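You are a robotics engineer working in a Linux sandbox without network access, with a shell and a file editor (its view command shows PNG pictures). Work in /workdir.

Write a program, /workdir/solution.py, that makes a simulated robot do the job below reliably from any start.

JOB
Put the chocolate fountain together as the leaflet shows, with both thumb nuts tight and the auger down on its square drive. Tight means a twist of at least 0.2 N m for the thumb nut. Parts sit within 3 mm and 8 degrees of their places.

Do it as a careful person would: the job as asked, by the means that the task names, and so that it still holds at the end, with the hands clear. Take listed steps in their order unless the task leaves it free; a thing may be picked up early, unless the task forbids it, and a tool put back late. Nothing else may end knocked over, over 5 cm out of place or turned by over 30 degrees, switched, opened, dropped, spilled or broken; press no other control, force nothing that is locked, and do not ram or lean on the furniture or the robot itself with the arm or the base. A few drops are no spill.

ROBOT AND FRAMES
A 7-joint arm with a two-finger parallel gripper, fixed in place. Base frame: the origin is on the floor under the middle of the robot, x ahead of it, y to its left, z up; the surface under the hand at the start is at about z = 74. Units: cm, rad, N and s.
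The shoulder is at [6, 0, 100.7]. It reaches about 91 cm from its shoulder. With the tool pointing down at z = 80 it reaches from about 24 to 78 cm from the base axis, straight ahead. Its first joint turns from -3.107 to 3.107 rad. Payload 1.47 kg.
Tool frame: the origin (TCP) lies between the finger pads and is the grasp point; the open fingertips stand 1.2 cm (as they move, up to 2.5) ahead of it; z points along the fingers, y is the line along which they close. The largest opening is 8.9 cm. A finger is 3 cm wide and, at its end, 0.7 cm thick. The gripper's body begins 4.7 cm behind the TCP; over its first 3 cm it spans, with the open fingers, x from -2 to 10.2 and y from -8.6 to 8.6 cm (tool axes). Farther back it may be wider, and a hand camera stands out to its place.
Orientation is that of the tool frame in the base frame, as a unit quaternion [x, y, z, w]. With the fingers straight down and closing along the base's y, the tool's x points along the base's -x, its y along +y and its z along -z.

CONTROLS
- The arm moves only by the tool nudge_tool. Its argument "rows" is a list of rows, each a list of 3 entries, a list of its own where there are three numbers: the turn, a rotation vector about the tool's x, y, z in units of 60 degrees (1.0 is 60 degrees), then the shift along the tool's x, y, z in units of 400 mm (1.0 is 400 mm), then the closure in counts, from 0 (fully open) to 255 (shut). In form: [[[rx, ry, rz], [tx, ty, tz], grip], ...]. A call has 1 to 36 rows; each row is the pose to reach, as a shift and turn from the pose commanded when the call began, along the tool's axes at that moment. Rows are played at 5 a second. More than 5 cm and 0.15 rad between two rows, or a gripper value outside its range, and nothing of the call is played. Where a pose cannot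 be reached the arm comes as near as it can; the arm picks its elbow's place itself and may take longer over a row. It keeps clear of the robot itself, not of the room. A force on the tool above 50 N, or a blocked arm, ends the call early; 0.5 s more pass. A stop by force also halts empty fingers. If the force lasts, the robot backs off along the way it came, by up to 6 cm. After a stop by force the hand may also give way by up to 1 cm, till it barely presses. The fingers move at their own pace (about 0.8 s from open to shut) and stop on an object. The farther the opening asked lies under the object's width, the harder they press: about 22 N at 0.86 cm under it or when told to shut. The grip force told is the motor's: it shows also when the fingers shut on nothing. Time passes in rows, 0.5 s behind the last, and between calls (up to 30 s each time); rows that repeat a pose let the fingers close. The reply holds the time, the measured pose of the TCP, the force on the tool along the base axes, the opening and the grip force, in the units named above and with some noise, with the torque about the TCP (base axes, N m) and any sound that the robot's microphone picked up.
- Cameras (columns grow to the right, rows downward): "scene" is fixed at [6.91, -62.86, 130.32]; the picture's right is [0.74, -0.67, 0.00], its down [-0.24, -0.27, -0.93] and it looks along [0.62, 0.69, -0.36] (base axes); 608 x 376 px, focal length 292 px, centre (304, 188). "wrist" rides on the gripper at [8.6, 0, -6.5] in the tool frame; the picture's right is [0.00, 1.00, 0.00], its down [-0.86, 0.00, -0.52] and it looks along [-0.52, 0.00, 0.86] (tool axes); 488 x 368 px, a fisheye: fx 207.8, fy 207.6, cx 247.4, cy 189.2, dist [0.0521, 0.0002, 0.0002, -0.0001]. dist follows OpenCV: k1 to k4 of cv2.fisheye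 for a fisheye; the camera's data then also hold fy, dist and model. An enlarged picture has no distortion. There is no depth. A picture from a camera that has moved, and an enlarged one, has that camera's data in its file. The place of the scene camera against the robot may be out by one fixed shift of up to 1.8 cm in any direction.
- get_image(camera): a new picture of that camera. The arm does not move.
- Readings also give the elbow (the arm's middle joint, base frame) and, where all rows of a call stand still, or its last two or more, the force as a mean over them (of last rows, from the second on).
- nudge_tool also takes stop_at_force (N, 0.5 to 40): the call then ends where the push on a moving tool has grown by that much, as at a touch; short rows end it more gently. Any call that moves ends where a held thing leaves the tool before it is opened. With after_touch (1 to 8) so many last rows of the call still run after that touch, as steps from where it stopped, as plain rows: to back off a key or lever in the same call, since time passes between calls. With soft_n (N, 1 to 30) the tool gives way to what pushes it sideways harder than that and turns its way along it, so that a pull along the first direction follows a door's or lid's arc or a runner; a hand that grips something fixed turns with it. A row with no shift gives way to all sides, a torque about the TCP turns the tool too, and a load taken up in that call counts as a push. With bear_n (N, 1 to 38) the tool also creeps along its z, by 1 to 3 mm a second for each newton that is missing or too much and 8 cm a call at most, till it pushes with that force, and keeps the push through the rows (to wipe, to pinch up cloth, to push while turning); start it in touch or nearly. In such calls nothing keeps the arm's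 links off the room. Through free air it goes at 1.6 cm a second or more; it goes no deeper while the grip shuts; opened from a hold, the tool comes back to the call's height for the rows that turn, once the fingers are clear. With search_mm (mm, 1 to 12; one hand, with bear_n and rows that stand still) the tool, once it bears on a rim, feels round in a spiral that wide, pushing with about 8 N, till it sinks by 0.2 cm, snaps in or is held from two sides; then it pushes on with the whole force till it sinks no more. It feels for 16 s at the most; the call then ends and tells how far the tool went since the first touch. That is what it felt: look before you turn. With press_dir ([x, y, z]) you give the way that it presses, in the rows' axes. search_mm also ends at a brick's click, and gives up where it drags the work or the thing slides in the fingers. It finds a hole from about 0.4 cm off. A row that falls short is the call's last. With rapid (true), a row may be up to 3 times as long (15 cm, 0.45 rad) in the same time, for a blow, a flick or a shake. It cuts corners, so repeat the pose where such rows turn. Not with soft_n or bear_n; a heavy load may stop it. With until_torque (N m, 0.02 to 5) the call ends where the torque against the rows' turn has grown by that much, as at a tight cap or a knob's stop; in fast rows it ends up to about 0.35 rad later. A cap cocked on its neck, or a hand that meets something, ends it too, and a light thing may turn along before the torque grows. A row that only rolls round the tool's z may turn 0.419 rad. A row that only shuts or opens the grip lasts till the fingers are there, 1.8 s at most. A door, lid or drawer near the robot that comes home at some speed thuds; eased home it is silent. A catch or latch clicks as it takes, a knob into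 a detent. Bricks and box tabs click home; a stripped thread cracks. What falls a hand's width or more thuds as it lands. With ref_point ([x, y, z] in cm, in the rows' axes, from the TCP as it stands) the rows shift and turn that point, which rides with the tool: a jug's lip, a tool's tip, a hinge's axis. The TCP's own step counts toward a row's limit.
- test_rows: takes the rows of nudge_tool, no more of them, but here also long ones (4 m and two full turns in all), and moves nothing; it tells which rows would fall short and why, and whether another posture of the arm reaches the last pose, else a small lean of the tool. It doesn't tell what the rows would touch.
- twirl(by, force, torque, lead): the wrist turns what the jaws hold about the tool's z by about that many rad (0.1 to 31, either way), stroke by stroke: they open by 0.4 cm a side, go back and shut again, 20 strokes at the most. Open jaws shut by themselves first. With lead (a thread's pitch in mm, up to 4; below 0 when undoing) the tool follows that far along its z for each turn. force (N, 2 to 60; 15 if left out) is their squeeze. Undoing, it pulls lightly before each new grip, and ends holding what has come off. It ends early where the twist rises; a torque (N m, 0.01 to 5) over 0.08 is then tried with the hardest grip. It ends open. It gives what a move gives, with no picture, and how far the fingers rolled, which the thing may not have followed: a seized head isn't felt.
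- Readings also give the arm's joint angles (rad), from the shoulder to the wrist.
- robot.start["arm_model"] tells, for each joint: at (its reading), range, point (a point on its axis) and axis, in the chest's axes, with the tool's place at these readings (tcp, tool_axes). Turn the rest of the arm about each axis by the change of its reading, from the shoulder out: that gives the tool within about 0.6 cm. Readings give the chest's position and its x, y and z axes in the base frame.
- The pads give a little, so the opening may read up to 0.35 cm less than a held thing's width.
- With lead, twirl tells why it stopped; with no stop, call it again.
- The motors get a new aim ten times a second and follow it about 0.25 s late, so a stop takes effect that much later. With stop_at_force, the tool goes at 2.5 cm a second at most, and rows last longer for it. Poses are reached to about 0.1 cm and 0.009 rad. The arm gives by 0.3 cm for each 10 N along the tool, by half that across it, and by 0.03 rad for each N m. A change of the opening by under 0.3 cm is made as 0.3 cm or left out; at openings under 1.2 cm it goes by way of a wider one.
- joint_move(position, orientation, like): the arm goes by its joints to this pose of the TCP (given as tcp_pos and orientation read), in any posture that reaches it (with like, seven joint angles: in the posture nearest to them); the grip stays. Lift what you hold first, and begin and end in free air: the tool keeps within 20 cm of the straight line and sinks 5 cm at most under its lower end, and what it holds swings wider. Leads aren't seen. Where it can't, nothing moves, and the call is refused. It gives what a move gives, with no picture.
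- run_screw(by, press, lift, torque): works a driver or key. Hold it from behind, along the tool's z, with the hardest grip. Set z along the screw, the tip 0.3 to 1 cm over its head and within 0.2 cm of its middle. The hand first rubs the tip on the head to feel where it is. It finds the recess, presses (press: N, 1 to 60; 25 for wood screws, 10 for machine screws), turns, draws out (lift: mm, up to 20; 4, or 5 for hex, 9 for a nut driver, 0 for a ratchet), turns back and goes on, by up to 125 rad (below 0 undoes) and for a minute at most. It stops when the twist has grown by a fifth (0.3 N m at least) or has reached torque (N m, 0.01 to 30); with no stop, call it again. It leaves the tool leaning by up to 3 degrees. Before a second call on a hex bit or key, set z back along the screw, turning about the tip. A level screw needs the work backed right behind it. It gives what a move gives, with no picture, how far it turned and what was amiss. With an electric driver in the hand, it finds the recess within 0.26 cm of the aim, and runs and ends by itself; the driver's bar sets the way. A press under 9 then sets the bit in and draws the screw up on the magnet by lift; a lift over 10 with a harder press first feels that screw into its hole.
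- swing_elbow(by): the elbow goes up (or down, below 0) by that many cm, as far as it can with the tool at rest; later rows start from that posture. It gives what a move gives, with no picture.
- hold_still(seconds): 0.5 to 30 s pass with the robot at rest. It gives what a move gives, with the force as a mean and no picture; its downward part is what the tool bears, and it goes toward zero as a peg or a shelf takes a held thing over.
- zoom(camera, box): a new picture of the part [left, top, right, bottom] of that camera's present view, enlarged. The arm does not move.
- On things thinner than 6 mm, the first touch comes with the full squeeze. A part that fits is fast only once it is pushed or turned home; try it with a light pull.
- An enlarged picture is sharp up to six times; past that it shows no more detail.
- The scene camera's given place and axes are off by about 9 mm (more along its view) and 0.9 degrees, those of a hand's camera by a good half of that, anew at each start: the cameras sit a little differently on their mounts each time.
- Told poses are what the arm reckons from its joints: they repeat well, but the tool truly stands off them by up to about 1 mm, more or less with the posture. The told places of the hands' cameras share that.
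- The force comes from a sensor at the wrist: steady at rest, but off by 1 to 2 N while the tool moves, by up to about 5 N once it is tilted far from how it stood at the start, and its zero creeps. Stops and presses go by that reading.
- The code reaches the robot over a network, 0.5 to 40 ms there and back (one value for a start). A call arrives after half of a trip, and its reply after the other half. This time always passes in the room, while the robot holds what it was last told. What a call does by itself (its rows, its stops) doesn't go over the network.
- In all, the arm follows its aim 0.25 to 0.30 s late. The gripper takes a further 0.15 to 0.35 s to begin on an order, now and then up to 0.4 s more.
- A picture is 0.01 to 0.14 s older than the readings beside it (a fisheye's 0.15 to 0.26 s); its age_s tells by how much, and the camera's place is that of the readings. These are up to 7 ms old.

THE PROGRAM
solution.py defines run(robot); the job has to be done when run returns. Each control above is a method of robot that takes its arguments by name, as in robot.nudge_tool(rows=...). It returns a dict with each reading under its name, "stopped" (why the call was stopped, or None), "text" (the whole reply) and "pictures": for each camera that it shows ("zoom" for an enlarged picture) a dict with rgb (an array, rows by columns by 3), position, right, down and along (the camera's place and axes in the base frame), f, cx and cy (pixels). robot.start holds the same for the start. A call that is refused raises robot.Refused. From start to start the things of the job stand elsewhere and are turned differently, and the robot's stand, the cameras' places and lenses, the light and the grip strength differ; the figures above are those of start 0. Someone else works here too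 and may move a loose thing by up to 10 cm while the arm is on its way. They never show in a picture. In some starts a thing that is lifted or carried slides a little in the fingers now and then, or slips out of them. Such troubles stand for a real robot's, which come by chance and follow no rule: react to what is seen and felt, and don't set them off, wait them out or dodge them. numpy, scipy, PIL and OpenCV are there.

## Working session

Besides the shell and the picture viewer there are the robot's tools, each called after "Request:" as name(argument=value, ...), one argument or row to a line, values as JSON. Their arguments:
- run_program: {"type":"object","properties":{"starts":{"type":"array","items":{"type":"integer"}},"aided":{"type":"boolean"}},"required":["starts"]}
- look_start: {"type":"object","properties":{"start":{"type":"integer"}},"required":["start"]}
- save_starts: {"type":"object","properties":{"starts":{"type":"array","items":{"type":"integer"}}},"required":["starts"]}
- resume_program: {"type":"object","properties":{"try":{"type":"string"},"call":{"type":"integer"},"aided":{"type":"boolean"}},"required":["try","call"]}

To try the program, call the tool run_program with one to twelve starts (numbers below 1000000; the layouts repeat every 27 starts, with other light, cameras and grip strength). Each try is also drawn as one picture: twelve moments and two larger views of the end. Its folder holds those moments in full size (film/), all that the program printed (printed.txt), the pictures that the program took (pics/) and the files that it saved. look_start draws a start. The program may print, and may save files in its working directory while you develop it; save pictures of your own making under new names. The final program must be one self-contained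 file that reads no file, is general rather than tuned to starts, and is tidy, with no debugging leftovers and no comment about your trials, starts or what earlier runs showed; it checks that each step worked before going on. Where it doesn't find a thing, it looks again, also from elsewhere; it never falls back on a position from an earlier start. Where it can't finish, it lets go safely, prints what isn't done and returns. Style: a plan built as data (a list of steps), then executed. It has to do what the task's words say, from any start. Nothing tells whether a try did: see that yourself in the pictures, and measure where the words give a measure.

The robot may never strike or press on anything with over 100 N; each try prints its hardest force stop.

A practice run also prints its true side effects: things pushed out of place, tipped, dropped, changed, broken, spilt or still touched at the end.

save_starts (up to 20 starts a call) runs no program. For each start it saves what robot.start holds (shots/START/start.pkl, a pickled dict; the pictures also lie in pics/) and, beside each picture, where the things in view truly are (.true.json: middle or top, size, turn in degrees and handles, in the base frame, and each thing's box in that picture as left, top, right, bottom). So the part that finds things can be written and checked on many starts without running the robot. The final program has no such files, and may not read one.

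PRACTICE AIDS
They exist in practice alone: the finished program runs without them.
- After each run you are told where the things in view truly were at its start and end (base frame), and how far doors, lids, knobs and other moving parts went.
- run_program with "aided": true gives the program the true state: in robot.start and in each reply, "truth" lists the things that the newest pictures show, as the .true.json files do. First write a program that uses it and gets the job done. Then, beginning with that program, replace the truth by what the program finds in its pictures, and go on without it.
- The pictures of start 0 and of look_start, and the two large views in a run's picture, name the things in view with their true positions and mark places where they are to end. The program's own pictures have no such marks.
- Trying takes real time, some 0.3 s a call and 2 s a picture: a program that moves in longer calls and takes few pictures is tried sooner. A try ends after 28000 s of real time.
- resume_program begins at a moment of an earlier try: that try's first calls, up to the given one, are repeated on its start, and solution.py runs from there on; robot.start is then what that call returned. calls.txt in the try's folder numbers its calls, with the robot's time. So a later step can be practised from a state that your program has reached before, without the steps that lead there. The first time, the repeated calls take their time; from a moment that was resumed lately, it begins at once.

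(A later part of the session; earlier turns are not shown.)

```bash
cd /workdir; cat src/d_arm.py src/e_plan.py
```

```text
# ---------------------------------------------------------------- the arm

def tool_axes(stance):
    angles = np.stack([stance[..., 3], -stance[..., 4]], -1)
    return Rotation.from_euler("ZY", angles).as_matrix() * [-1, 1, -1]


def shifted(stance, shift):
    return stance + np.append(shift, [0, 0])


def to_polar(stance):
    """[radius, bearing, z, swing, pitch] about the shoulder; the last joint ends at swing 0."""
    x, y, _ = stance[:3] - SHOULDER
    bearing = np.arctan2(y, x)
    return np.array([np.hypot(x, y), bearing, stance[2], (stance[3] - bearing) % (2 * np.pi), stance[4]])


def from_polar(polar):
    radius, bearing, z, swing, pitch = np.transpose(polar)
    return np.stack([SHOULDER[0] + radius * np.cos(bearing), radius * np.sin(bearing), z,
                     bearing + swing, pitch], -1)


def route(stances, step=3.0, turn=0.12):
    """Closely spaced stances from the first (left out) through the others, on arcs round the shoulder."""
    path = []
    for start, end in zip(stances, stances[1:]):
        a, b = to_polar(start), to_polar(end)
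        d = b - a
        length = norm([d[0], d[1] * max(a[0], b[0]), d[2]])
        count = int(max(length / step, np.hypot(d[1] + d[3], d[4]) / turn)) + 1
        path.append(from_polar(a + np.outer(np.arange(1, count + 1) / count, d)))
    return np.vstack(path)


def stretch(stance):
    """The distance from the shoulder to the wrist joint."""
    x, y, z = (SHOULDER - stance[:3]) @ tool_axes(stance)
    return np.hypot(np.hypot(x, y) - 7.6, z + 24.7)


def at_height(stance, z):
    """The stance taken to this height, and as far in or out as the arm's reach demands."""
    polar = to_polar(stance)
    polar[0], polar[2] = max(polar[0], 30), z
    while stretch(from_polar(polar)) > 62 and polar[0] > 30:
        polar[0] -= 0.5
    return from_polar(polar)


class Kinematics:
    """The arm's joints, for many postures at once."""

    def __init__(self, start):
        model = start["arm_model"]
        chest, origin = np.array(start["chest axes"], float), np.array(start["chest position"], float)
        self.rest = np.array(model["at"])
        self.low, self.high = np.array(model["range"]).T
        self.points = np.array(model["point"]) @ chest + origin
        self.axes = np.array(model["axis"]) @ chest
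        self.tcp = np.array(model["tcp"]) @ chest + origin
        self.tool = (np.array(model["tool_axes"]) @ chest).T

    def forward(self, joints):
        """The TCP, the tool's axes, and a point and the axis of each joint."""
        turn, shift = np.tile(np.eye(3), (len(joints), 1, 1)), np.zeros(3)
        points, axes = [], []
        for point, axis, angle in zip(self.points, self.axes, (joints - self.rest).T):
            points.append(turn @ point + shift)
            axes.append(turn @ axis)
            turn = turn @ rotation(np.outer(angle, axis))
            shift = points[-1] - turn @ point
        return turn @ self.tcp + shift, turn @ self.tool, np.stack(points, 1), np.stack(axes, 1)

    def solve(self, stances):
        """Elbow-up postures for the stances, and whether each one gets there."""
        polar = np.array([to_polar(s) for s in stances])
        joints = np.tile([0, 0, 0, 1.7, 0, 1.3, 0], (len(stances), 1))
        joints[:, 0], joints[:, 6] = polar[:, 1], np.clip(np.pi - polar[:, 3], -2.9, 2.9)
        wanted = tool_axes(stances)
        for i in range(32):
            tcp, tool, points, axes = self.forward(joints)
            error = np.hstack([(stances[:, :3] - tcp) / 30,
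                               Rotation.from_matrix(wanted @ tool.swapaxes(1, 2)).as_rotvec()])
            columns = np.concatenate([np.cross(axes, tcp[:, None] - points) / 30, axes], 2)
            inverse = columns @ np.linalg.inv(columns.swapaxes(1, 2) @ columns + 2e-3 * np.eye(6))
            ease = np.zeros_like(joints)
            if i < 24:
                ease = np.clip(joints, self.low + 0.4, self.high - 0.4) - joints
                ease[:, 2] -= 0.2 * joints[:, 2] * np.abs(np.sin(joints[:, 1]))
            change = ease + np.einsum("nij,nj->ni", inverse, error - np.einsum("nij,ni->nj", columns, ease))
            change *= 0.4 / np.abs(change).max(1, keepdims=True).clip(0.4)
            joints = np.clip(joints + change, self.low + 0.1, self.high - 0.1)
        return joints, norm(error) < 0.003


class Arm:
    """Moves the hand and keeps track of the pose that was last commanded."""

    def __init__(self, robot):
        self.robot = robot
        self.kinematics = Kinematics(robot.start)
        self.reply = robot.start
        self.closure = 0
        self.adopt()

    @property
    def tcp(self):
        return np.array(self.reply["tcp_pos"], float)

    @property
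    def axes(self):
        return Rotation.from_quat(self.reply["orientation"]).as_matrix()

    @property
    def opening(self):
        return self.reply["grip_width"]

    def adopt(self):
        """Takes the measured pose for the commanded one."""
        self.aim_axes = self.axes
        heading = np.arctan2(-self.aim_axes[0, 1], self.aim_axes[1, 1])
        pitch = np.arctan2(self.aim_axes[:, 2] @ level(heading), -self.aim_axes[2, 2])
        self.stance = np.append(self.tcp, [heading, pitch])

    def aim(self, stance):
        self.stance, self.aim_axes = stance, tool_axes(stance)

    def rows(self, path):
        turns = Rotation.from_matrix(self.aim_axes.T @ tool_axes(path)).as_rotvec() / (60 * DEG)
        shifts = (path[:, :3] - self.stance[:3]) @ self.aim_axes / 40
        return [[turn.tolist(), shift.tolist(), self.closure] for turn, shift in zip(turns, shifts)]

    def play(self, path, **options):
        """Follows the path; False if it was stopped on the way."""
        for part in np.array_split(path, (len(path) + 23) // 24):
            start = self.stance
            self.reply = self.robot.nudge_tool(rows=self.rows(part), **options)
            reason = self.reply["stopped"] or ""
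            if reason or norm(self.tcp - part[-1, :3]) > 0.5:
                if "stop_at_force" not in options or options["stop_at_force"] > 5 or not reason: note("STOP", reason, (self.tcp - part[-1, :3]).round(2), self.reply["wrist_force"], self.tcp)  #D
                self.adopt()
                if "left the tool" in reason:
                    raise Setback("it slipped out of the fingers")
                if "on the row's line" in reason:
                    line = route([start, *part], 0.02, 0.002)
                    aim = line[np.argmin(norm(line[:, :3] - self.tcp) + 5 * norm(wrap(line - self.stance)[:, 3:]))]
                    if norm(aim[:3] - self.tcp) < 0.5:    # else the hand has given way
                        self.aim(aim)
                return False
            self.aim(part[-1])
        return True

    def move(self, *stances, step=3.0, **options):
        """Goes through the stances in free air and comes to rest."""
        path = route([self.stance, *stances], step)
        if not self.play(np.vstack([path, path[[-1, -1]]]), **options):
            raise Setback("the hand was stopped on its way")

    def feel(self, stance, force, step=0.4):
        """Goes slowly to the stance; True if something was touched first."""
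        return not self.play(route([self.stance, stance], step, 0.04), stop_at_force=force)

    def swing_to(self, stance):
        """Goes by the joints to a stance in free air, with the elbow up."""
        joints, _ = self.kinematics.solve(stance[None])
        try:
            self.reply = self.robot.joint_move(
                position=stance[:3].tolist(), like=joints[0].tolist(),
                orientation=Rotation.from_matrix(tool_axes(stance)).as_quat().tolist())
        except self.robot.Refused:
            note("REFUSED joint_move", to_polar(stance).round(2))  #D
            self.move(stance)
            return
        if self.reply["stopped"] or norm(self.tcp - stance[:3]) > 0.5:
            self.adopt()
            raise Setback("the arm was stopped on its way")
        self.aim(stance)

    def grip(self, opening):
        self.closure = int(np.clip(round(255 * (1 - opening / FULL_OPENING)), 0, 255))
        self.play(np.tile(self.stance, (6, 1)))

    def bear_down(self, force, **options):
        """Presses straight down where the hand stands."""
        self.reply = self.robot.nudge_tool(rows=self.rows(np.tile(self.stance, (4, 1))), bear_n=force,
                                           press_dir=(-self.aim_axes[2]).tolist(), **options)
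        note("BEAR", options, str(self.reply["stopped"])[17:60], (self.tcp - self.stance[:3]).round(2), self.reply["wrist_force"])  #D
        self.adopt()

    def raise_elbow(self):
        self.reply = self.robot.swing_elbow(by=20)
        self.adopt()

    def twirl(self, angle, torque, lead):
        """Gives what stands between the fingers one stroke of screwing; True if it takes the torque."""
        self.reply = self.robot.twirl(by=angle, force=15, torque=torque, lead=lead)
        reason = self.reply["stopped"]
        if reason: note("twirl", reason[:70], self.tcp - self.stance[:3])  #D
        self.adopt()
        if reason and "torque asked for" not in reason:
            raise Setback(reason)
        return bool(reason)


# ---------------------------------------------------------------- choosing grasps and ways

HOVER = 7.0                  # the hand looks at a part from this far above its grasp
FINGER_ROOMS = (1.6, 0.8)    # the jaws open so much wider than the part, the second where space is short
STROKE = 1.5                 # the hand turns so far at a time when it screws
ARM_FOOT = tube(8, SHOULDER[2] + 5, x=SHOULDER[0], y=SHOULDER[1])


class Grasp(NamedTuple):
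    """Stances that take a part alike from several sides."""
    stances: list
    width: float


class Transfer(NamedTuple):
    way: np.ndarray      # stances from free air down to the grasp
    width: float
    opening: float
    crossing: list       # stances from just above the grasp to above the place
    place: np.ndarray


def stance_at(point, in_tool, heading, pitch):
    """The stance that brings a point of the tool frame to the given point."""
    stance = np.append(point, [heading, pitch])
    return shifted(stance, -tool_axes(stance) @ in_tool)


def slant(hold):
    """The pitch at which the hand holds upright a part that is given in the tool frame."""
    return np.arctan2(-hold.axes[0, 2], -hold.axes[2, 2])


def grasp_stance(part, grip, heading, pitch):
    """The stance that takes the part across its axis, by the end that is nearer to the hand."""
    x, _, z = part.axes[:, 2] @ tool_axes(np.array([0, 0, 0, heading, pitch]))
    point, angle = part.at(grip.depth if z < 0 else part.kind.height - grip.depth), np.arctan(x / z)
    beside = 1.5 - 1.34 * abs(angle)    # of the pads' foremost corner from the axis
    if np.sin(part.tilt) > 0.9:
        beside = max(beside, 3 * np.cos(angle) + 0.35 - min(part.kind.side.lift, point[2] - TABLE))
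    in_tool = [np.copysign(1, angle) * (1.5 - beside * np.cos(angle)), 0,
               fingertip(grip.width) + beside * abs(np.sin(angle))]
    return stance_at(point, in_tool, heading, pitch)


def grasps(part, to_stand):
    """The ways to take the part, the best first, by which it can be set down upright, or else on its side."""
    kind, side = part.kind, part.kind.side
    if not to_stand:
        grip, slants = side.by_foot, (118, 135, -135) if side.by_foot else ()
    elif part.tilt > 45 * DEG:
        grip, slants = side.by_top, (-75, 70, -62, -45, 45, 30, -30)
    else:
        grip, slants = kind.grip, dict.fromkeys([*kind.pitches, *range(45, -46, -15)])
    turns = [[0], [180]] if part.aslant else [np.arange(0, 360, 360 / kind.bearings)]
    if kind is BRACKET and part.tilt > 172 * DEG:
        turns = [[45, 135, 225, 315]]
    for angle, group in product(slants, turns):
        headings = part.bearing + np.multiply(group, DEG)
        pitch = wrap(angle * DEG - part.tilt * np.cos(group[0] * DEG) if part.aslant else
                     angle * DEG - np.pi * (not part.upright))
        if abs(pitch) < 66 * DEG:
            yield Grasp([grasp_stance(part, grip, heading, pitch) for heading in headings], grip.width)
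    alongs = (0, 3.5, -3.5, 6.5, -6.5) if kind is AUGER else (0, 3, -3) if kind is COLUMN else (0,)
    for pitch, (width, turn), along, about in product((0, 25, -25, 45, -45), side.spans, alongs, (0, 180)):
        if not to_stand and abs(np.cos(part.tilt)) < (0.3 if turn else 0.75):
            heading, point = part.bearing + (turn + about) * DEG, part.at(kind.height / 2 + along)
            yield Grasp([stance_at(point, (fingertip(width) - 0.6) * UP, heading, pitch * DEG)], width)


def hand_balls(opening):
    """Balls [x, y, z, radius] in the tool frame that fill the fingers, hand, camera and wrist."""
    half, tip = opening / 2, fingertip(opening)
    side = [(x, half + 0.4 + 0.05 * k, tip - 0.4 - 0.9 * k, 0.42 + 0.05 * k)
            for x in (-1.1, 0, 1.1) for k in range(5)]
    side += [(0, half + 1.6, tip - 5.6, 1.5), (0, half + 2.6, tip - 7.5, 1.7), (0, 2.8, -6.9, 2.3),
             (0, 2.5, -10, 3), (0, 1.5, -13.5, 3.7), (-4, 1, -11.4, 2.6)]
    middle = [(0, 0, -6.9, 2.3), (9.3, 0, -8.5, 2.4), (7, 0, -11, 2), (5, 0, -13.5, 2),
              (0, 0, -18, 4.5), (0, 0, -23, 5), (0, 0, -27, 5)]
    return np.vstack([side, np.multiply(side, [1, -1, 1, 1]), middle])


def gaps(points, tubes):
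    """The distance of each point from each of the upright tubes."""
    x, y, inner, outer, bottom, top = tubes.T
    away = np.hypot(points[..., :1] - x, points[..., 1:2] - y)
    return np.hypot(np.maximum(away - outer, inner - away).clip(0),
                    np.maximum(points[..., 2:] - top, bottom - points[..., 2:]).clip(0))


def shadows(tubes):
    """The tubes, drawn out down to the floor."""
    return tubes * [1, 1, 1, 1, 0, 1]


def way_down(stance, height, back=0):
    """The stances from this height to a grasp: over it, high, hovering, about to enter, and at it.

    The hand comes down `back` behind the grasp and enters from there.
    """
    behind = shifted(stance, -np.copysign(back, stance[4]) * level(stance[3]))
    high = shifted(behind, 2 * HOVER * UP)
    return np.array([at_height(behind, height), at_height(high, high[2]) if stretch(stance) > 50 else high,
                     shifted(behind, HOVER * UP), shifted(behind, (2.5 + 0.15 * back) * UP), stance])


def way_out(stance, height, upright):
    """The stances by which the hand leaves a part that it has set down."""
    back = -(3 if upright else 10) * np.sin(stance[4]) * level(stance[3])
    return [shifted(stance, back + HOVER * UP), shifted(stance, back + (height - stance[2]) * UP)]


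class Planner:
    """Finds ways for one part among the other things."""

    def __init__(self, kinematics, others, spots, tried):
        self.kinematics, self.spots, self.tried = kinematics, spots, tried
        self.obstacles = np.vstack([thing.tubes() for thing in others])
        self.clear = 4 + max(thing.tubes()[:, 5].max() for thing in others if thing.kind is not LEAFLET)

    def room(self, points):
        """How far each point is, seen from above, from the nearest thing."""
        return gaps(points * [1, 1, 0], shadows(self.obstacles)).min(-1)

    def costs(self, paths, opening):
        """What speaks against each path: nearness to things and to the ends of the arm's travel."""
        balls, obstacles = hand_balls(opening), np.vstack([self.obstacles, ARM_FOOT])
        joints, reached = self.kinematics.solve(np.vstack(paths))
        tcp, tool, points, axes = self.kinematics.forward(joints)
        hand = tcp[:, None] + balls[:, :3] @ tool.swapaxes(1, 2)
        forearm = points[:, 5, None] - axes[:, 4, None] * np.arange(0, 35, 5)[:, None]
        spare = np.minimum(joints - self.kinematics.low, self.kinematics.high - joints).min(1)
        reached &= (hand[..., 2] - balls[:, 3]).min(1) > TABLE - 0.2
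        costs = np.full(len(paths), np.inf)
        for i, rows in enumerate(np.split(np.arange(len(joints)), np.cumsum([len(path) for path in paths])[:-1])):
            far, swing = max(map(stretch, paths[i])), min(abs(wrap(to_polar(stance)[3])) for stance in paths[i])
            if far > 64 or swing < 0.25 or not reached[rows].all():
                continue
            room = np.minimum((gaps(hand[rows], obstacles) - balls[:, 3:]).min((0, 1)),
                              (gaps(forearm[rows], obstacles).min((0, 1)) - 7.5) / 2)
            if room.min() > 0.1:
                costs[i] = (np.sum(4 / (room + 0.5) ** 2) + max(0, far - 62)
                            + 4 * max(0, 0.5 - spare[rows].min()) + 5 * max(0, 0.7 - swing))
        return costs

    def picks(self, part, grasp, height, opening):
        """The cost and the way down for each stance by which the part gets out from under what hangs over it."""
        roofs, tubes = shadows(self.obstacles[self.obstacles[:, 4] > part.middle[2] + 2]), part.tubes()
        ways = []
        for stance in grasp.stances:
            trials = (way_down(stance, height, back) for back in (0, 3, 6, 9))
            ways += islice((way for way in trials
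                            if (gaps(tubes[:, [0, 1, 4]] + way[3, :3] - stance[:3], roofs) > tubes[:, 3:4]).all()), 1)
        costs = self.costs([route(way, 4) for way in ways], opening) if ways else []
        return [(cost + 25 * self.repeats(way[-1]), way) for cost, way in zip(costs, ways) if np.isfinite(cost)]

    def repeats(self, stance):
        """How often much the same grasp has been tried."""
        return sum(norm((stance - tried)[:3]) < 1 and norm(wrap(stance - tried)[3:]) < 0.25 for tried in self.tried)

    def transfer(self, part, goal, lined_up=None):
        """The best transfer of the part to the goal, or None.

        A part that is to be fitted is brought with its foot at the height `lined_up` at least.
        """
        kind, headings = part.kind, np.arange(0, 360, 10) * DEG
        keys = kind.keys if lined_up else int(goal.aslant)
        rise = lined_up - goal.foot[2] if lined_up else 0
        for finger_room in FINGER_ROOMS:
            options = []
            for rank, grasp in enumerate(grasps(part, goal.upright)):
                hold = part.within(grasp.stances[0][:3], tool_axes(grasp.stances[0]))
                unturned = part.upright or abs(hold.axes[1, 2]) > 0.5
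                pitch = grasp.stances[0][4] if unturned else slant(hold) - np.copysign(goal.tilt, slant(hold))
                if lined_up and round(pitch / DEG) not in kind.pitches:
                    continue
                places = [stance_at(goal.middle, hold.middle, heading, pitch) for heading in headings]
                height, opening = places[0][2] + max(rise, self.clear - goal.foot[2]), grasp.width + finger_room
                picks = self.picks(part, grasp, height, opening)
                paths = [route([place, *way_out(place, height, goal.upright),
                                shifted(place, (height - place[2]) * UP), place], 9) for place in places]
                place_costs = self.costs(paths, opening) if picks else None
                for pick_cost, way in picks:
                    arrived = part.within(way[-1, :3], tool_axes(way[-1])).carried(goal.foot, tool_axes(places[0]))
                    askew = wrap(arrived.bearing + headings - goal.bearing, 2 * np.pi / (keys or 360))
                    options += [(pick_cost + cost + min(1.5 * rank, 6 + 0.1 * rank)
                                 + 0.3 * abs(to_polar(way[-1])[3] - to_polar(place)[3]),
                                 Transfer(way, grasp.width, opening, [], place))
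                                for cost, place, angle in zip(place_costs, places, askew)
                                if np.isfinite(cost) and abs(angle) < 5.01 * DEG]
            for _, transfer in sorted(options, key=lambda option: option[0])[:40]:
                crossing = self.crossing(part, transfer, rise)
                if crossing:
                    note("PLAN", kind.name, "fit" if lined_up else "stand" if goal.upright else "lay", round(_, 1), finger_room, (to_polar(transfer.way[-1]) / [1, DEG, 1, DEG, DEG]).round(), (to_polar(transfer.place) / [1, DEG, 1, DEG, DEG]).round(), norm(transfer.way[3, :2] - transfer.way[4, :2]).round(), [(round(norm((b - a)[:2])), round(b[2] - transfer.way[4, 2])) for a, b in zip(crossing, crossing[1:])])  #D
                    return transfer._replace(crossing=crossing)
        return None

    def crossing(self, part, transfer, rise):
        """Stances that carry the part low to a free spot near its place, raise it there and bring it on; or None."""
        way, over = transfer.way, shifted(transfer.place, max(rise, 5) * UP)
        hold, start = part.within(way[-1, :3], tool_axes(way[-1])), way[-2]
        balls = np.vstack([hand_balls(transfer.opening), [(*point, 1.5) for point in hold.lines(-30 * UP)[0][::7]]])

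        def leg(first, last, lowest):
            path = np.vstack([first, route([first, last], 2)])
            offsets = balls[:, :3] @ tool_axes(path).swapaxes(1, 2)
            above = gaps((path[:, None, :3] + offsets) * [1, 1, 0], shadows(self.obstacles)) < balls[:, 3:] + 1
            grounds = np.where(above, self.obstacles[:, 5], TABLE).max(2)
            z = max(lowest, (grounds + balls[:, 3] + 2.5 - offsets[..., 2]).max())
            return [shifted(stance, (z - stance[2]) * UP) for stance in (first, last)]

        def exposure(stances):
            return sum(norm((b - a)[:2]) * (b[2] - way[-1, 2] + part.foot[2] - TABLE)
                       for a, b in zip(stances, stances[1:]))

        spots = self.spots[self.room(self.spots) > part.kind.radius + 2.6]
        spots = spots[np.argsort(norm((spots - over[:3])[:, :2]) + 0.3 * norm((spots - start[:3])[:, :2]))[:10]]
        vias = [start, *(stance_at(spot, hold.middle, *over[3:]) for spot in spots)]
        options = sorted((leg(start, via, start[2]) + leg(via, over, over[2]) for via in vias), key=exposure)
        high = shifted(over, (way[0, 2] - over[2]) * UP)
        options.append([*way[-3::-1], at_height(high, high[2]), high])
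        costs = self.costs([route([start, *stances], 5, 0.25) for stances in options], transfer.opening)
        return next((stances for stances, cost in zip(options, costs) if cost < costs.min() + 3), None)

    def twirl_heading(self, nut):
        """The heading from which the upright hand has the most room to screw the nut down."""
        headings = to_polar(np.append(nut.foot, [0, 0]))[1] + np.arange(140, 311, 10) * DEG
        stances = [grasp_stance(nut, NUT.grip, heading, 0) for heading in headings]
        costs = self.costs([route([*way_down(stance, TRAVEL_HEIGHT), stance - [0, 0, 0, STROKE + 0.2, 0]], 6)
                            for stance in stances], NUT.grip.width + FINGER_ROOMS[0])
        if np.isinf(costs.min()):
            raise Setback("there is no room to turn the thumb nut")
        return headings[costs.argmin()]

    def pushing_way(self, point):
        """The best way down for the shut fingers' tips to the point, or None."""
        ways = [way_down(stance_at(point, fingertip(0) * UP, heading * DEG, pitch * DEG), TRAVEL_HEIGHT)
                for heading, pitch in product(range(0, 360, 20), (0, 25, -25))]
        costs = self.costs([route(way, 4) for way in ways], 0)
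        return ways[costs.argmin()] if np.isfinite(costs.min()) else None

    def stopovers(self, part):
        """Poses, with room round them and within easy reach, in which the part may be set down for a while."""
        for lying, yaws in ((False, [0]), (True, [] if part.upright else range(0, 360, 45))):
            rated = []
            for spot, yaw in product(self.spots, yaws):
                stop = posed(part.kind, spot, yaw * DEG, lying)
                room = self.room(np.linspace(stop.foot, stop.at(part.kind.height), 9)).min() - part.kind.radius
                if room > 1:
                    rated.append((0.2 * abs(norm((spot - SHOULDER)[:2]) - 47) - min(room, 9), stop))
            yield from (stop for _, stop in sorted(rated, key=lambda rating: rating[0])[:6 + 3 * len(yaws)])

    def next_move(self, part, goal, lined_up):
        """A transfer that brings the part nearer to being fitted and where it ends, or None."""
        transfer = (part.upright or part.kind is not BRACKET) and self.transfer(part, goal, lined_up)
        if transfer:
            return transfer, goal
        for stop in self.stopovers(part):
            transfer = self.transfer(part, stop)
            stood = posed(part.kind, np.append(stop.middle[:2], TABLE))
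            if transfer and (self.transfer(stop, goal, lined_up) if stop.upright else self.transfer(stop, stood)):
                return transfer, stop
        return None
```

```bash
cd /workdir; cat src/f_scene.py
```

```text
# ---------------------------------------------------------------- the things on the table

SEEN = 0.3           # the match from which a thing counts as being there
FOUND = 0.46         # from which one that is searched for counts as found
SURE = 0.56          # from which the search for it ends
INVENTORY = [LARGE_TIER, MEDIUM_TIER, SMALL_TIER, BRACKET, HOLDER, AUGER, COLUMN, TROPHY, CROWN,
             SPACER, SPACER, NUT, NUT]


def lookouts(*places):
    """Stances high over the table, from their radius and their bearing, swing and pitch in degrees."""
    return from_polar([(radius, bearing * DEG, TRAVEL_HEIGHT - 2, swing * DEG, pitch * DEG)
                       for radius, bearing, swing, pitch in places])


FIRST_ROUND = lookouts((42, -35, 60, 15), (60, -30, 150, -20), (63, -2, 180, -25), (63, 22, 180, -25),
                       (58, 45, 220, -15), (40, 48, 280, -10), (40, 12, 315, 20), (32, -10, 315, -15))
SECOND_ROUND = lookouts((32, 25, 200, 0), (50, 62, 250, 15), (56, 30, 130, -20), (50, 8, 50, 20),
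                        (62, -16, 230, -20), (52, -48, 120, 0))


def closeups(thing):
    """What to enlarge of a thing, as points and a margin: the whole and, of a large one, the foot."""
    whole = [thing.foot, thing.at(thing.kind.height)], thing.kind.radius + 1.5
    return [whole, ([thing.at(1.2)], 4.5)] if thing.kind.size > 4 else [whole]


def nearest(views, thing):
    return sorted(views, key=lambda view: norm(view.eye - thing.middle))[:6]


class Scene:
    """Where the things are, kept up to date with the wrist camera."""

    def __init__(self, robot, arm):
        self.robot, self.arm = robot, arm
        self.mount = np.zeros(6)
        self.fountain = Fountain(BASE, np.zeros(3), np.eye(3), [])
        self.loose = []
        self.tried = []      # the stances of the grasps so far
        self.first_views = None
        self.home = None     # where the fountain first stood
        self.spots = None    # points among the things as they first stood, and so on the table

    @property
    def things(self):
        return [self.fountain, *self.loose]

    @property
    def screens(self):
        """The things that are large enough to hide others."""
        return [thing for thing in self.fountain.members() + self.loose if thing.kind in (BASE, LEAFLET)]

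    def gaps(self, points):
        """How far each point is from the nearest of the things."""
        return np.min([gaps(points, thing.tubes()).min(-1) for thing in self.things], 0)

    def planner(self, part):
        others = [thing for thing in self.things if thing is not part]
        return Planner(self.arm.kinematics, others, self.spots, self.tried)

    def view(self, reply, camera):
        record(self, reply, camera)  #D
        return View(reply["pictures"][camera], self.arm.tcp, self.arm.axes, self.arm.opening).correct(self.mount)

    def look(self, *targets):
        """A whole picture, and an enlarged one of each target that is in sight."""
        whole = self.view(self.robot.get_image(camera="wrist"), "wrist")
        views = [whole]
        for points, margin in targets:
            points = np.array(points)
            pixels, half = whole.project(points), np.maximum(40, margin * whole.scale(points))[:, None]
            box = np.clip([(pixels - half).min(0), (pixels + half).max(0)], 0, whole.size).astype(int)
            if (box[1] - box[0]).min() > 40:
                with suppress(self.robot.Refused):
                    views.append(self.view(self.robot.zoom(camera="wrist", box=box.ravel().tolist()), "zoom"))
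        if len(views) <= len(targets): note("NOZOOM", len(views) - 1, len(targets))  #D
        return views

    def tour(self, stances, *targets):
        self.arm.swing_to(stances[0])
        views = []
        for stance in stances:
            self.arm.move(stance)
            views += self.look(*targets)
        return views

    def survey(self, expected=()):
        """Looks the table over and finds whatever is not where it was thought to be.

        `expected` are things, in the fountain's frame, that may have got there.
        """
        fountain = self.fountain
        self.arm.grip(FULL_OPENING)
        tag("survey")  #D
        views = self.find_fountain()
        wholes = [view for view in views if view.fisheye]
        if not self.first_views:
            self.take_stock(views, wholes)
        self.loose = [thing for thing in self.loose
                      if settle_resting(thing, nearest(wholes, thing), self.things) > SEEN or thing.kind is LEAFLET]
        missing = Counter(INVENTORY) - Counter(thing.kind for thing in self.loose + fountain.fitted)
        if missing:
            edges, changes = EdgeMap(wholes, 0.2, self.screens), Changes(self.first_views, wholes, self.screens)
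        for kind in missing.elements():
            found = [thing.carried(fountain.foot, fountain.axes) for thing in expected if thing.kind is kind]
            found += self.standing(kind, edges)
            places = changes.places[self.gaps(changes.places) > 0.3]
            if kind.side and len(places):
                found += filter(self.has_room, Hunt(kind, wholes, self.screens).among(places, changes))
            self.search(sorted(found, key=lambda thing: -match(thing, nearest(wholes, thing), self.things)))
        note("SURVEY", self.mount * [1, 1, 1, 100, 100, 100], len(self.loose), "base", error(fountain))  #D

    def take_stock(self, views, wholes):
        """Finds the things that stand upright, and from them how the camera sits on its mount."""
        self.loose = [next(EdgeMap(wholes, 0.6).candidates(LEAFLET))]
        settle_resting(self.loose[0], wholes, self.things)
        edges = EdgeMap(wholes, 0.2, self.screens)
        for kind in INVENTORY:
            best = max(self.standing(kind, edges), key=lambda thing: match(thing, nearest(wholes, thing), self.things))
            if settle_resting(best, nearest(wholes, best), self.things) > (SEEN if kind is AUGER else SURE):
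                self.loose.append(best)
            note("stock", kind.name, match(best, nearest(wholes, best), self.things), error(best))  #D
        marks = [self.fountain] + [thing for thing in self.loose if not thing.kind.period and thing.kind.height < 4]
        fit({thing: on_table(thing) for thing in marks}, views, np.geomspace(0.6, 0.2, 10), [self.fountain], self.mount)
        hull = cv2.convexHull(np.float32([thing.foot[:2] for thing in self.things]))
        grid = np.argwhere(np.ones([*WORK_SIZE // 3, 1])) * 3 + [*WORK_CORNER, TABLE]
        self.spots = grid[[cv2.pointPolygonTest(hull, (x, y), True) > 1 for x, y, _ in grid]]
        self.first_views, self.home = wholes, self.fountain.foot

    def find_fountain(self):
        """Takes the survey's pictures and finds the fountain in them."""
        fountain = self.fountain
        views = self.tour(FIRST_ROUND)
        fountain.foot = next(EdgeMap(views, 0.7).candidates(BASE)).foot
        fit({fountain: on_table(fountain, 2)[:3]}, views, np.geomspace(3, 0.4, 24),
            mount=None if self.first_views else self.mount)
        views += self.tour(SECOND_ROUND, ([fountain.at(8)], 8))
        enlarged = [view for view in views if not view.fisheye]
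        yaw = fountain.yaw
        spin(fountain, enlarged)
        fountain.axes = rotation((yaw + wrap(fountain.yaw - yaw, np.pi)) * UP)    # the studs keep their order
        self.track_fountain(enlarged)
        return views

    def track_fountain(self, views, *held):
        """Corrects the fountain's place, and its turn unless the bracket is held over the studs."""
        fountain, others = self.fountain, [*self.loose, *held]
        score = settle(fountain, views, on_table(fountain, rise=0.06)[:3], level_shifts(0.8), others)
        if not any(part.kind is BRACKET for part in held):
            turns = lattice(np.eye(6)[5:], np.arange(-12, 13) * DEG)
            fountain.displace(next(scan(fountain, views, turns, others)))
            score = settle_resting(fountain, views, others, span=0.2)
        if score < SEEN:
            note("fountain match", score)  #D
            raise Setback("the fountain is not where it was thought to be")

    def has_room(self, thing):
        """Whether the thing would be within reach, and clear of the table and of what has been found."""
        points = thing.lines(SHOULDER)[0][::5]
        return (13 < norm((thing.middle - SHOULDER)[:2]) < 88 and points[:, 2].min() > TABLE - 0.8
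                and np.mean(self.gaps(points) < 0.15) < 0.35)

    def standing(self, kind, edges):
        """The likeliest places where a thing of this kind stands on the table, or the auger in its holder."""
        holders = [thing for thing in self.loose if thing.kind is HOLDER and kind is AUGER]
        return [*(posed(AUGER, holder.at(0.6), holder.yaw + turn * DEG) for holder in holders
                  for turn in range(0, 360, 90)), *islice(filter(self.has_room, edges.candidates(kind)), 3)]

    def search(self, candidates):
        """Examines the first few places of the candidates and notes the thing if it is at one of them."""
        rated = []
        while candidates and len(rated) < 4 and all(score < SURE for score, _ in rated):
            place = candidates[0].middle
            rated.append(self.examine(candidates[0]))
            candidates = [thing for thing in candidates[1:] if norm(thing.middle - place) > 3]
        score, best = max(rated, key=lambda rating: rating[0])
        note("found", best.kind.name, score, round(best.tilt / DEG), error(best))  #D
        if score > FOUND:
            self.loose.append(best)

    def examine(self, thing):
        """Looks at a place from four sides; gives the match and the pose of what suits it best."""
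        away = 0.8 * (thing.middle - self.fountain.foot) * self.fountain.overhangs(thing.middle)
        radius, bearing, *_ = to_polar(np.append(thing.middle + away, [0, 0]))
        stances = from_polar([(max(radius, 38) + out, bearing + aside / radius, 0, np.pi, 0)
                              for out, aside in ((-18, -10), (4, -10), (4, 10), (-18, 10))])
        tag("examine", thing.kind)  #D
        views = self.tour([at_height(stance, TRAVEL_HEIGHT - 3) for stance in stances],
                          ([thing.middle], thing.kind.size + 3))
        views = [view for view in views if not view.fisheye]
        trials = [thing, *filter(self.has_room, Hunt(thing.kind, views, self.screens).around(thing))]
        rated = [(settle_fallen(trial, views, self.things), trial) for trial in trials]
        note("examined", thing.middle, [(round(t.tilt / DEG), round(float(s), 2)) for s, t in sorted(rated, key=lambda r: -r[0])[:5]])  #D
        return max(rated, key=lambda rating: rating[0])

    def confirm(self, thing):
        """Looks at a thing from where the hand is and corrects its place, or forgets it if it is not there."""
        views = self.look(*closeups(thing))
        if thing.kind is AUGER:
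            spin(thing, views, self.things, 90 if thing.upright else 10)
        score = settle_resting(thing, views, self.things)
        note(TAG[0], score, error(thing))  #D
        if score < SEEN:
            self.loose.remove(thing)
            raise Setback("it is not where it was thought to be")
        if norm((thing.foot - self.fountain.foot)[:2]) < 7:
            self.track_fountain(views)
```

```bash
cd /workdir; head -c 29000 src/g_job.py
```

```text
# ---------------------------------------------------------------- the job

ATTEMPTS = 8
ELBOW_ROOM = 12      # other parts are moved so far away from one that cannot be taken
LEEWAY = 4.0         # and the fountain so far from where it stood
NUT_TRAVEL = 0.6     # from resting on the thread to tight
NUT_TORQUE = 0.3     # N m
NUT_LEAD = 1.0       # mm
NUT_STROKES = 50     # at the most


class Guide(NamedTuple):
    """The member of the fountain that a part is threaded onto."""
    kind: Kind
    tip: float       # its height over the base's foot
    gap: float       # the part is lined up so far above it


class Step(NamedTuple):
    action: Callable
    kind: Kind
    guide: Guide
    height: float    # of the seat over the base's foot
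    x: float = 0.0   # along the line of the studs


class Job:
    """The skills that the plan calls on; each raises Setback if its check fails."""

    def __init__(self, robot):
        self.troubles = (Setback, robot.Refused)
        self.arm = Arm(robot)
        self.scene = Scene(robot, self.arm)
        self.transfer = None    # the one under way
        self.hold = None        # its part, in the tool frame
        self.trail = []         # the stances by which that part came
        self.exit = []          # stances that lead the hand up into free air

    def perform(self, step):
        """Does the step, with a fresh look over the table after each setback; False if it cannot."""
        expected = [posed(step.kind, np.array([step.x, 0, height]), yaw * DEG)
                    for height in np.arange(step.height - NUT_TRAVEL * (step.kind is NUT), step.guide.tip, 0.3)
                    for yaw in range(0, step.kind.period or 1, 90)]
        for attempt in range(ATTEMPTS):
            try:
                self.withdraw()
                if attempt or not self.scene.loose:
                    self.scene.survey(expected)
                step.action(self, step)
                return True
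            except self.troubles as trouble:
                print(f"{step.kind.name}: {trouble}")
                note("SETBACK", step.kind.name, trouble, self.arm.reply["clock"])  #D
        return False

    def put_on(self, step):
        self.count_as_fitted(self.bring(step), step.height, step.x)

    def screw_on(self, step):
        nut = self.bring(step)
        self.tighten(nut, step.height - NUT_TRAVEL)
        self.count_as_fitted(nut, step.height - NUT_TRAVEL, step.x)

    def count_as_fitted(self, part, height, x):
        fountain = self.scene.fountain
        note("FITTED", part.kind.name, part.foot - fountain.at(height, x))  #D
        if abs(part.foot - fountain.at(height, x)).max() > 0.5:
            raise Setback("it is not down on its seat")
        self.scene.loose.remove(part)
        yaw = part.yaw - fountain.yaw
        askew = wrap(yaw, 2 * np.pi / part.kind.keys) if part.kind.keys else 0
        fountain.fitted.append(posed(part.kind, np.array([x, 0, height]), yaw - askew + np.clip(askew, -DEG, DEG)))

    def bring(self, step):
        """Moves a part, at once or by way of free spots, until it is seen on the step's seat."""
        fountain = self.scene.fountain
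        for _ in range(5):
            goal = Thing(step.kind, fountain.at(step.height, step.x), fountain.axes)
            parts = sorted((thing for thing in self.scene.loose if thing.kind is step.kind),
                           key=lambda thing: norm(thing.foot - goal.foot))
            if not parts:
                raise Setback("it is nowhere to be seen")
            if norm(parts[0].foot - goal.foot) < 0.9 and parts[0].upright:
                return parts[0]
            move = self.choose(parts, goal, TABLE + step.guide.tip + step.guide.gap) or self.make_room(parts[0])
            if not move:
                if fountain.overhangs(parts[0].middle):
                    self.uncover(parts[0])
                raise Setback("there was no way to take it")
            part, transfer, end = move
            self.take(part, transfer)
            self.carry()
            if end is goal:
                self.insert(step)
            else:
                self.set_down()
            self.release(end.foot[2])
        raise Setback("it could not be brought to its seat")

    def choose(self, parts, goal, lined_up):
        """One of the parts with its next transfer and where that ends, or None."""
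        for part in parts:
            planner = self.scene.planner(part)
            poses = [replace(part), part.inverted()] if part.kind is SPACER else [part]
            for pose in sorted(poses, key=lambda pose: pose.tilt):
                move = planner.next_move(pose, goal, lined_up)
                if move:
                    part.foot, part.axes = pose.foot, pose.axes
                    return part, *move
        return None

    def make_room(self, part):
        """Another part with a transfer that takes it out of this one's way and where that ends, or None."""
        def distance(thing):
            return gaps(np.array([part.foot, part.middle, part.at(part.kind.height)]), thing.tubes()).min()

        for other in sorted(self.scene.loose, key=distance):
            if other is not part and other.kind.grip and distance(other) < ELBOW_ROOM:
                planner = self.scene.planner(other)
                for stop in planner.stopovers(other):
                    transfer = distance(stop) > ELBOW_ROOM + 1 and planner.transfer(other, stop)
                    if transfer:
                        return other, transfer, stop
        return None

    def uncover(self, part):
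        """Slides the fountain, by a push on its rim, a little way off a part that lies under it."""
        arm, scene, fountain = self.arm, self.scene, self.scene.fountain
        goals = scene.home + LEEWAY * level(np.arange(0, 360, 20) * DEG)
        goals = goals[(norm(goals - part.middle) > norm(fountain.foot - part.middle) + 2)
                      & (gaps(goals + 8 * UP, scene.planner(fountain).obstacles).min(1) > BASE.radius + 0.3)]
        for goal in sorted(goals, key=lambda goal: -norm(goal - part.middle)):
            shift = (goal - fountain.foot) * [1, 1, 0]
            ahead = shift / norm(shift)
            way = scene.planner(part).pushing_way(fountain.at(BASE.height - 1.6) - (BASE.radius + 2.5) * ahead)
            if way is not None:
                self.approach(way, 0)
                if arm.feel(way[-1], 4) or not arm.feel(shifted(way[-1], 3 * ahead), 3, 0.2):
                    raise Setback("the bowl's rim is not felt where it should be")
                arm.feel(shifted(arm.stance, shift), 28, 0.3)
                note("PUSHED", shift, arm.tcp - way[-1, :3], arm.reply["wrist_force"])  #D
                arm.feel(shifted(arm.stance, -2.5 * ahead), 28)
                return

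    def approach(self, way, opening):
        """Comes down the way as far as the hovering stance."""
        self.withdraw()
        self.arm.swing_to(at_height(way[2], TRAVEL_HEIGHT))
        self.arm.grip(opening)
        self.exit = list(way[:0:-1])
        self.arm.move(way[1], way[2], stop_at_force=10)

    def take(self, part, transfer):
        arm, way = self.arm, transfer.way
        self.scene.tried.append(way[-1].copy())
        self.approach(way, transfer.opening)
        before = replace(part)
        tag("hover", part.kind)  #D
        self.scene.confirm(part)
        self.scene.loose.remove(part)
        part.foot = np.append(part.foot[:2], before.foot[2])
        turn = wrap(part.bearing - before.bearing, np.pi / 2)
        way[2:, :3] = part.middle + (way[2:, :3] - before.middle) @ rotation(-turn * UP)
        way[2:, 3] += turn
        if any(arm.feel(stance, 4) for stance in way[2:]):
            note("TOUCH", arm.tcp - way[-1, :3])  #D
            if norm(arm.tcp - way[-1, :3]) > 0.3:
                raise Setback("the hand met something on its way down")
            arm.move(shifted(arm.stance, 0.4 * UP))
        self.transfer, self.trail = transfer, [arm.stance]
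        if not self.grips():
            raise Setback("the fingers did not close on it")
        self.hold = part.within(arm.tcp, arm.axes)
        self.hold.foot[1] = 0

    def grips(self):
        """Shuts the fingers; True if they stop at the width of the part."""
        self.arm.grip(0)
        note("width", self.arm.opening - self.transfer.width)  #D
        return -0.5 < self.arm.opening - self.transfer.width < 0.4

    def carry(self):
        arm, lifted = self.arm, self.transfer.way[-2]
        if arm.feel(lifted, 10, 0.5):
            raise Setback("it does not come free")
        self.trail.append(lifted)
        for stance in self.transfer.crossing:
            if norm(stance - arm.stance) > 0.1:
                arm.move(stance, step=2.5)
                self.trail.append(stance)
        self.exit = []

    def measure(self, step):
        """Looks at the held part and its guide; gives the stances that take it to the tip and to the seat."""
        arm, scene, fountain = self.arm, self.scene, self.scene.fountain
        part = self.hold.carried(arm.tcp, arm.axes)
        tag("measure", part.kind)  #D
        views = scene.look(*closeups(part), ([fountain.at(step.guide.tip - 0.5, step.x)], 7.5 if part.kind.keys else 3))
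        scene.track_fountain(views, part)
        members = fountain.members()
        guide = next(member for member in members if member.kind is step.guide.kind)
        floor = guide.foot[2] - fountain.foot[2]
        seen = settle_held(part, views, members)
        settle_guide(guide, views, [*members, part])
        note(TAG[0], seen, match(guide, views, [*members, part]), match(fountain, views, [part]), "moved", part.foot - self.hold.carried(arm.tcp, arm.axes).foot, "tilt", part.tilt / DEG, "err", error(part), "guide", error(guide, step.guide.tip - floor, step.x))  #D
        if seen < 0.7 * SEEN:
            raise Setback("it is not seen between the fingers")
        self.hold = part.within(arm.tcp, arm.axes)
        heading, pitch = arm.stance[3], slant(self.hold)
        if part.kind.keys:
            heading += wrap(fountain.yaw - self.hold.carried(arm.tcp, arm.aim_axes).yaw, 2 * np.pi / part.kind.keys)
        return [stance_at(guide.at(height - floor, step.x), self.hold.foot, heading, pitch)
                for height in (step.guide.tip, step.height)]

    def insert(self, step):
        """Lines the part up over its guide and lowers it onto its seat."""
        arm = self.arm
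        for _ in range(3):
            for _ in range(3):
                tip, seat = self.measure(step)
                ready = shifted(tip, step.guide.gap * UP)
                if (abs(ready - arm.stance) < [0.5, 0.5, 1, 0.03, 0.03]).all():
                    break
                arm.move(ready, stop_at_force=6)
            if self.lower(step, tip, seat):
                return
            arm.move(shifted(arm.stance, (ready[2] - arm.stance[2]) * UP), stop_at_force=15)
        raise Setback("it does not go down onto its seat")

    def lower(self, step, tip, seat):
        """True if the part gets down. Where it stops short it is looked at, pushed, and then felt into place."""
        arm = self.arm

        def short():
            return arm.tcp[2] - seat[2] > min(0.6, 0.4 * (step.guide.tip - step.height))

        for stance, force, pace in ((shifted(tip, 0.7 * UP), 4, 0.4), (shifted(tip, -UP), 3, 0.2),
                                    (shifted(seat, -0.6 * UP), 4, 0.4)):
            if arm.feel(stance, force, pace):
                break
        note("left", step.kind.name, arm.tcp[2] - seat[2])  #D
        if short():
            _, seat = self.measure(step)
        for force, search in ((8, {}), (5, {"search_mm": 4})):
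            if short(): note("BLOCKED", arm.tcp - seat[:3])  #D
            if short() and norm((arm.tcp - seat[:3])[:2]) < 0.6:
                arm.bear_down(force, **search)
                if short():
                    arm.feel(shifted(arm.stance, (seat[2] - 0.6 - arm.stance[2]) * UP), 4)
        return not short()

    def set_down(self):
        place = self.transfer.place
        self.arm.move(shifted(place, 5 * UP), stop_at_force=10)
        self.arm.feel(shifted(place, -UP), 3, 0.25)
        note("set down", self.arm.tcp - place[:3])  #D

    def release(self, ground):
        """Lets go of the part where it rests, draws back and checks that it stays."""
        arm = self.arm
        held = self.hold.carried(arm.tcp, arm.axes)
        arm.grip(self.transfer.opening)
        self.exit = way_out(arm.stance, self.transfer.way[0, 2], held.upright)
        self.transfer = None
        arm.move(self.exit[0], step=1.5)
        if held.upright:
            part = posed(held.kind, np.append(held.foot[:2], ground), held.yaw)
            self.scene.loose.append(part)
            tag("done", part.kind)  #D
            self.scene.confirm(part)
        else:
            self.withdraw()
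            self.scene.survey()

    def tighten(self, nut, height):
        """Screws the nut down to that height, until it takes the torque."""
        arm, scene, opening = self.arm, self.scene, NUT.grip.width + FINGER_ROOMS[0]
        nearly_down = TABLE + height + 0.2
        target = posed(NUT, np.append(nut.foot[:2], nearly_down))
        heading = scene.planner(nut).twirl_heading(target)
        self.approach(way_down(grasp_stance(target, NUT.grip, heading, 0), TRAVEL_HEIGHT), opening)
        tag("loose", NUT)  #D
        scene.confirm(nut)
        grasp = grasp_stance(posed(NUT, np.append(nut.foot[:2], nearly_down)), NUT.grip, heading, 0)
        if arm.feel(grasp, 4):
            raise Setback("the hand met something on its way down")
        for _ in range(NUT_STROKES):
            if arm.twirl(STROKE, NUT_TORQUE, NUT_LEAD):
                break
            arm.move(grasp)
        else:
            raise Setback("it does not get tight")
        note("strokes", _ + 1)  #D
        arm.grip(opening)
        arm.move(shifted(arm.stance, HOVER * UP), step=1.5)
        nut.foot = np.append(nut.foot[:2], scene.fountain.at(height)[2])
        tag("tight", NUT)  #D
        scene.confirm(nut)

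    def withdraw(self):
        """Puts a held part back where it came from and takes the hand up into free air."""
        arm = self.arm
        if self.transfer:
            with suppress(*self.troubles):
                if len(self.trail) > 1 and self.grips():
                    arm.move(*self.trail[:0:-1], stop_at_force=15)
                    self.exit = list(self.transfer.way[:0:-1])
                    arm.feel(self.trail[0], 4)
            arm.grip(max(self.transfer.opening, arm.opening + 1))
            self.transfer = None
        path = [arm.stance] + [stance for stance in self.exit if stance[2] > arm.stance[2] + 0.5]
        if path[-1][2] < TRAVEL_HEIGHT:
            path.append(at_height(path[-1], TRAVEL_HEIGHT))
        if len(path) > 1 and not arm.play(route(path + 2 * path[-1:])):
            arm.raise_elbow()
            raise Setback("the hand was stopped on its way up")
        self.exit = []


STUD = Guide(BASE, tip=9.1, gap=2.1)
DRIVE = Guide(BASE, tip=8.6, gap=3.1)
AUGER_TOP = Guide(AUGER, tip=27.2, gap=4.0)
COLUMN_TOP = Guide(COLUMN, tip=26.0, gap=8.2)

PLAN = [
    Step(Job.put_on, BRACKET, STUD, height=7.4),
    Step(Job.screw_on, NUT, STUD, height=8.5, x=6),
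    Step(Job.screw_on, NUT, STUD, height=8.5, x=-6),
    Step(Job.put_on, AUGER, DRIVE, height=7.4),
    Step(Job.put_on, COLUMN, AUGER_TOP, height=9.0),
    Step(Job.put_on, LARGE_TIER, COLUMN_TOP, height=12.6),
    Step(Job.put_on, SPACER, COLUMN_TOP, height=15.4),
    Step(Job.put_on, MEDIUM_TIER, COLUMN_TOP, height=17.2),
    Step(Job.put_on, SPACER, COLUMN_TOP, height=20.0),
    Step(Job.put_on, SMALL_TIER, COLUMN_TOP, height=21.8),
    Step(Job.put_on, CROWN, COLUMN_TOP, height=24.8),
]


def run(robot):
    job = Job(robot)
    remaining = list(PLAN)
    while remaining and job.perform(remaining[0]):
        remaining.pop(0)
    with suppress(*job.troubles):
        job.withdraw()
    print("Not fitted: " + ", ".join(step.kind.name for step in remaining) if remaining else "The fountain is assembled.")
```

```bash
cd /workdir; ls; ls -d */025* 2>/dev/null | head; cat dev/build.sh dev/dbg.py dev/drops.py dev/ed.py; df -h . | tail -1
```

```text
dev
pics
runs
shots
solution.py
src
start0
runs/025_start0
runs/025_start17
runs/025_start18
runs/025_start19
runs/025_start4
runs/025_start5
runs/025_start7
#!/bin/sh
# build.sh dev [extra] | final
cd /workdir
if [ "$1" = final ]; then cat src/*.py | grep -v '#D$' > solution.py; else cat src/*.py dev/dbg.py $2 > solution.py; fi
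python -c "exec(open('/workdir/solution.py').read())" && wc -l solution.py

import pickle, traceback, time
np.set_printoptions(precision=2, suppress=True, linewidth=200)
NOTES, LOG, TAG, TRUTH = [], [], [""], []
NAMES={'fountain base':BASE,'column bracket':BRACKET,'thumb nut':NUT,'white auger':AUGER,'steel column':COLUMN,'large tier':LARGE_TIER,'medium tier':MEDIUM_TIER,'small tier':SMALL_TIER,'black spacer':SPACER,'steel crown':CROWN,'silver trophy':TROPHY,'auger holder':HOLDER,'fountain leaflet':LEAFLET}
def note(*a): NOTES.append(" ".join(f"{x:.2f}" if isinstance(x, (float, np.floating)) else str(x) for x in a))
def tag(s, kind=None): TAG[0] = s + (" " + kind.name if kind else ""); TRUTH.clear(); TAG.append(0)
def record(scene, r, key):
    pic = dict(r['pictures'][key]); pic['png'] = cv2.imencode('.png', pic.pop('rgb'))[1]
    if 'tcp_pos' in r and norm(r['tcp_pos'] - scene.arm.tcp) > .04: note("CREEP", r['tcp_pos'] - scene.arm.tcp)
    TRUTH.extend(r.get('truth') or [])
    LOG.append(dict(tag=TAG[0], n=len(TAG), pic=pic, tcp=scene.arm.reply['tcp_pos'], quat=scene.arm.reply['orientation'], w=scene.arm.opening, truth=r.get('truth'), mount=scene.mount.copy(),
        known=[(t.kind.name, t.foot.copy(), t.axes.copy()) for t in scene.things], fitted=[(t.kind.name, t.foot, t.axes) for t in scene.fountain.fitted], hold=JOB[0].hold and (JOB[0].hold.kind.name, JOB[0].hold.foot.copy(), JOB[0].hold.axes)))
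def error(thing, h=None, x=0):
    c = [t for t in TRUTH if NAMES.get(t['name']) is thing.kind]
    if not c or thing.kind is LEAFLET: return ""
    t = min(c, key=lambda t: norm(t['centre'] - thing.middle))
    yaw = wrap(thing.yaw - t['yaw'] * DEG, np.pi / 2) / DEG * (thing.kind.period > 0)
    d = thing.middle - t['centre']
    if h is not None: d = thing.at(h, x) - (np.append(t['centre'][:2], t['foot_top_z'][0] + h) + x * level(thing.yaw - yaw * DEG))
    elif thing.kind is BASE: d[2] = thing.foot[2] - 74
    return f"{d} y{yaw:.1f} t{t['tilt']}"
JOB = []
_init = Job.__init__
def init(self, robot): JOB.append(self); _init(self, robot)
Job.__init__ = init
def hook(job): pass
MOVES = []
class Proxy:
    def __init__(s, r): s.r = r; s.start = r.start; s.Refused = r.Refused; s.n = 0
    def __getattr__(s, name):
        def call(**k):
            s.n += 1
            try: r = getattr(s.r, name)(**k)
            except s.Refused as e: note("REFUSED", s.n, name, e); raise
            if 'tcp_pos' in r:
                MOVES.append(f"{s.n} {name} {r['clock']} {TAG[0]} {r['tcp_pos']} q{r['joint angles']} F{r['wrist_force']} w{r['grip_width']} {extra(r)}")
                if 'out of reach' in r['text'] or abs(r['joint angles'][2] * np.sin(r['joint angles'][1])) > .6: note("POSTURE", MOVES[-1])
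            return r
        return call
_run = run
def run(robot):
    t0 = time.process_time()
    try: _run(Proxy(robot))
    except Exception: note(traceback.format_exc()); print(traceback.format_exc()[-300:])
    open('moves.txt', 'w').write("\n".join(MOVES) + "\n")
    import resource; note("cpu", time.process_time() - t0, resource.getrusage(0).ru_maxrss // 1024, "MB")
    open('notes.txt', 'w').write("\n".join(NOTES) + "\n")
    for i in range(0, len(LOG), 40): pickle.dump(LOG[i:i+40], open(f'log{i//40:02d}.pkl', 'wb'))
def extra(r): return [l for l in r['text'].split('\n') if l.split(':')[0] not in ('clock','tcp_pos','orientation','wrist_force','wrist_torque','grip_width','gripper_force','joint angles','elbow','chest position','chest axes','mean force',"joints allow a turn about the tool's z of")]
# practice only: lets parts fall on purpose, to exercise the recovery
DROPPED = set()
_carry = Job.carry
def carry(job):
    arm, kind, n = job.arm, job.hold.kind, len(job.scene.fountain.fitted)
    rs = np.random.RandomState(int(arm.robot.start['tcp_pos'][0] * 1000) + n + 150)
    if n in DROPPED or rs.rand() > .35: return _carry(job)
    DROPPED.add(n)
    arm.move(job.transfer.way[-2], step=.75)
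    path = route([arm.stance, *job.transfer.crossing], 2.5)
    i = max(1, int(len(path) * rs.uniform(.45, 1))); j = max(1, i - 6)
    arm.play(path[:j])
    part = np.vstack([path[j:i + 2], path[[min(i + 1, len(path) - 1)] * 4]]); rows = arm.rows(part)
    for r in rows[max(0, i - j - 3):]: r[2] = arm.closure = int(255 * (1 - (job.transfer.width + .8) / FULL_OPENING))
    arm.reply = arm.robot.nudge_tool(rows=rows); arm.adopt()
    note("DROP", kind.name, job.hold.carried(path[i - 1, :3], tool_axes(path[i - 1])).foot - job.scene.fountain.foot)
    job.exit = []; job.transfer = None
    raise Setback("practice drop")
Job.carry = carry
def sub(f,a,b):
    f='/workdir/'+f; s=open(f).read(); assert s.count(a)==1,(f,a,s.count(a)); open(f,'w').write(s.replace(a,b))
B,V,H,D,E,F,G=['src/'+x+'.py' for x in 'b_shapes c1_vision c2_hunt d_arm e_plan f_scene g_job'.split()]
A='src/a_head.py'
def cut(f,a,b,new):
    t=open('/workdir/'+f).read(); i=t.index(a); j=t.index(b,i) if b else len(t); open('/workdir/'+f,'w').write(t[:i]+new+t[j:])
/dev/vda        252G   13G   70G  15% /
```

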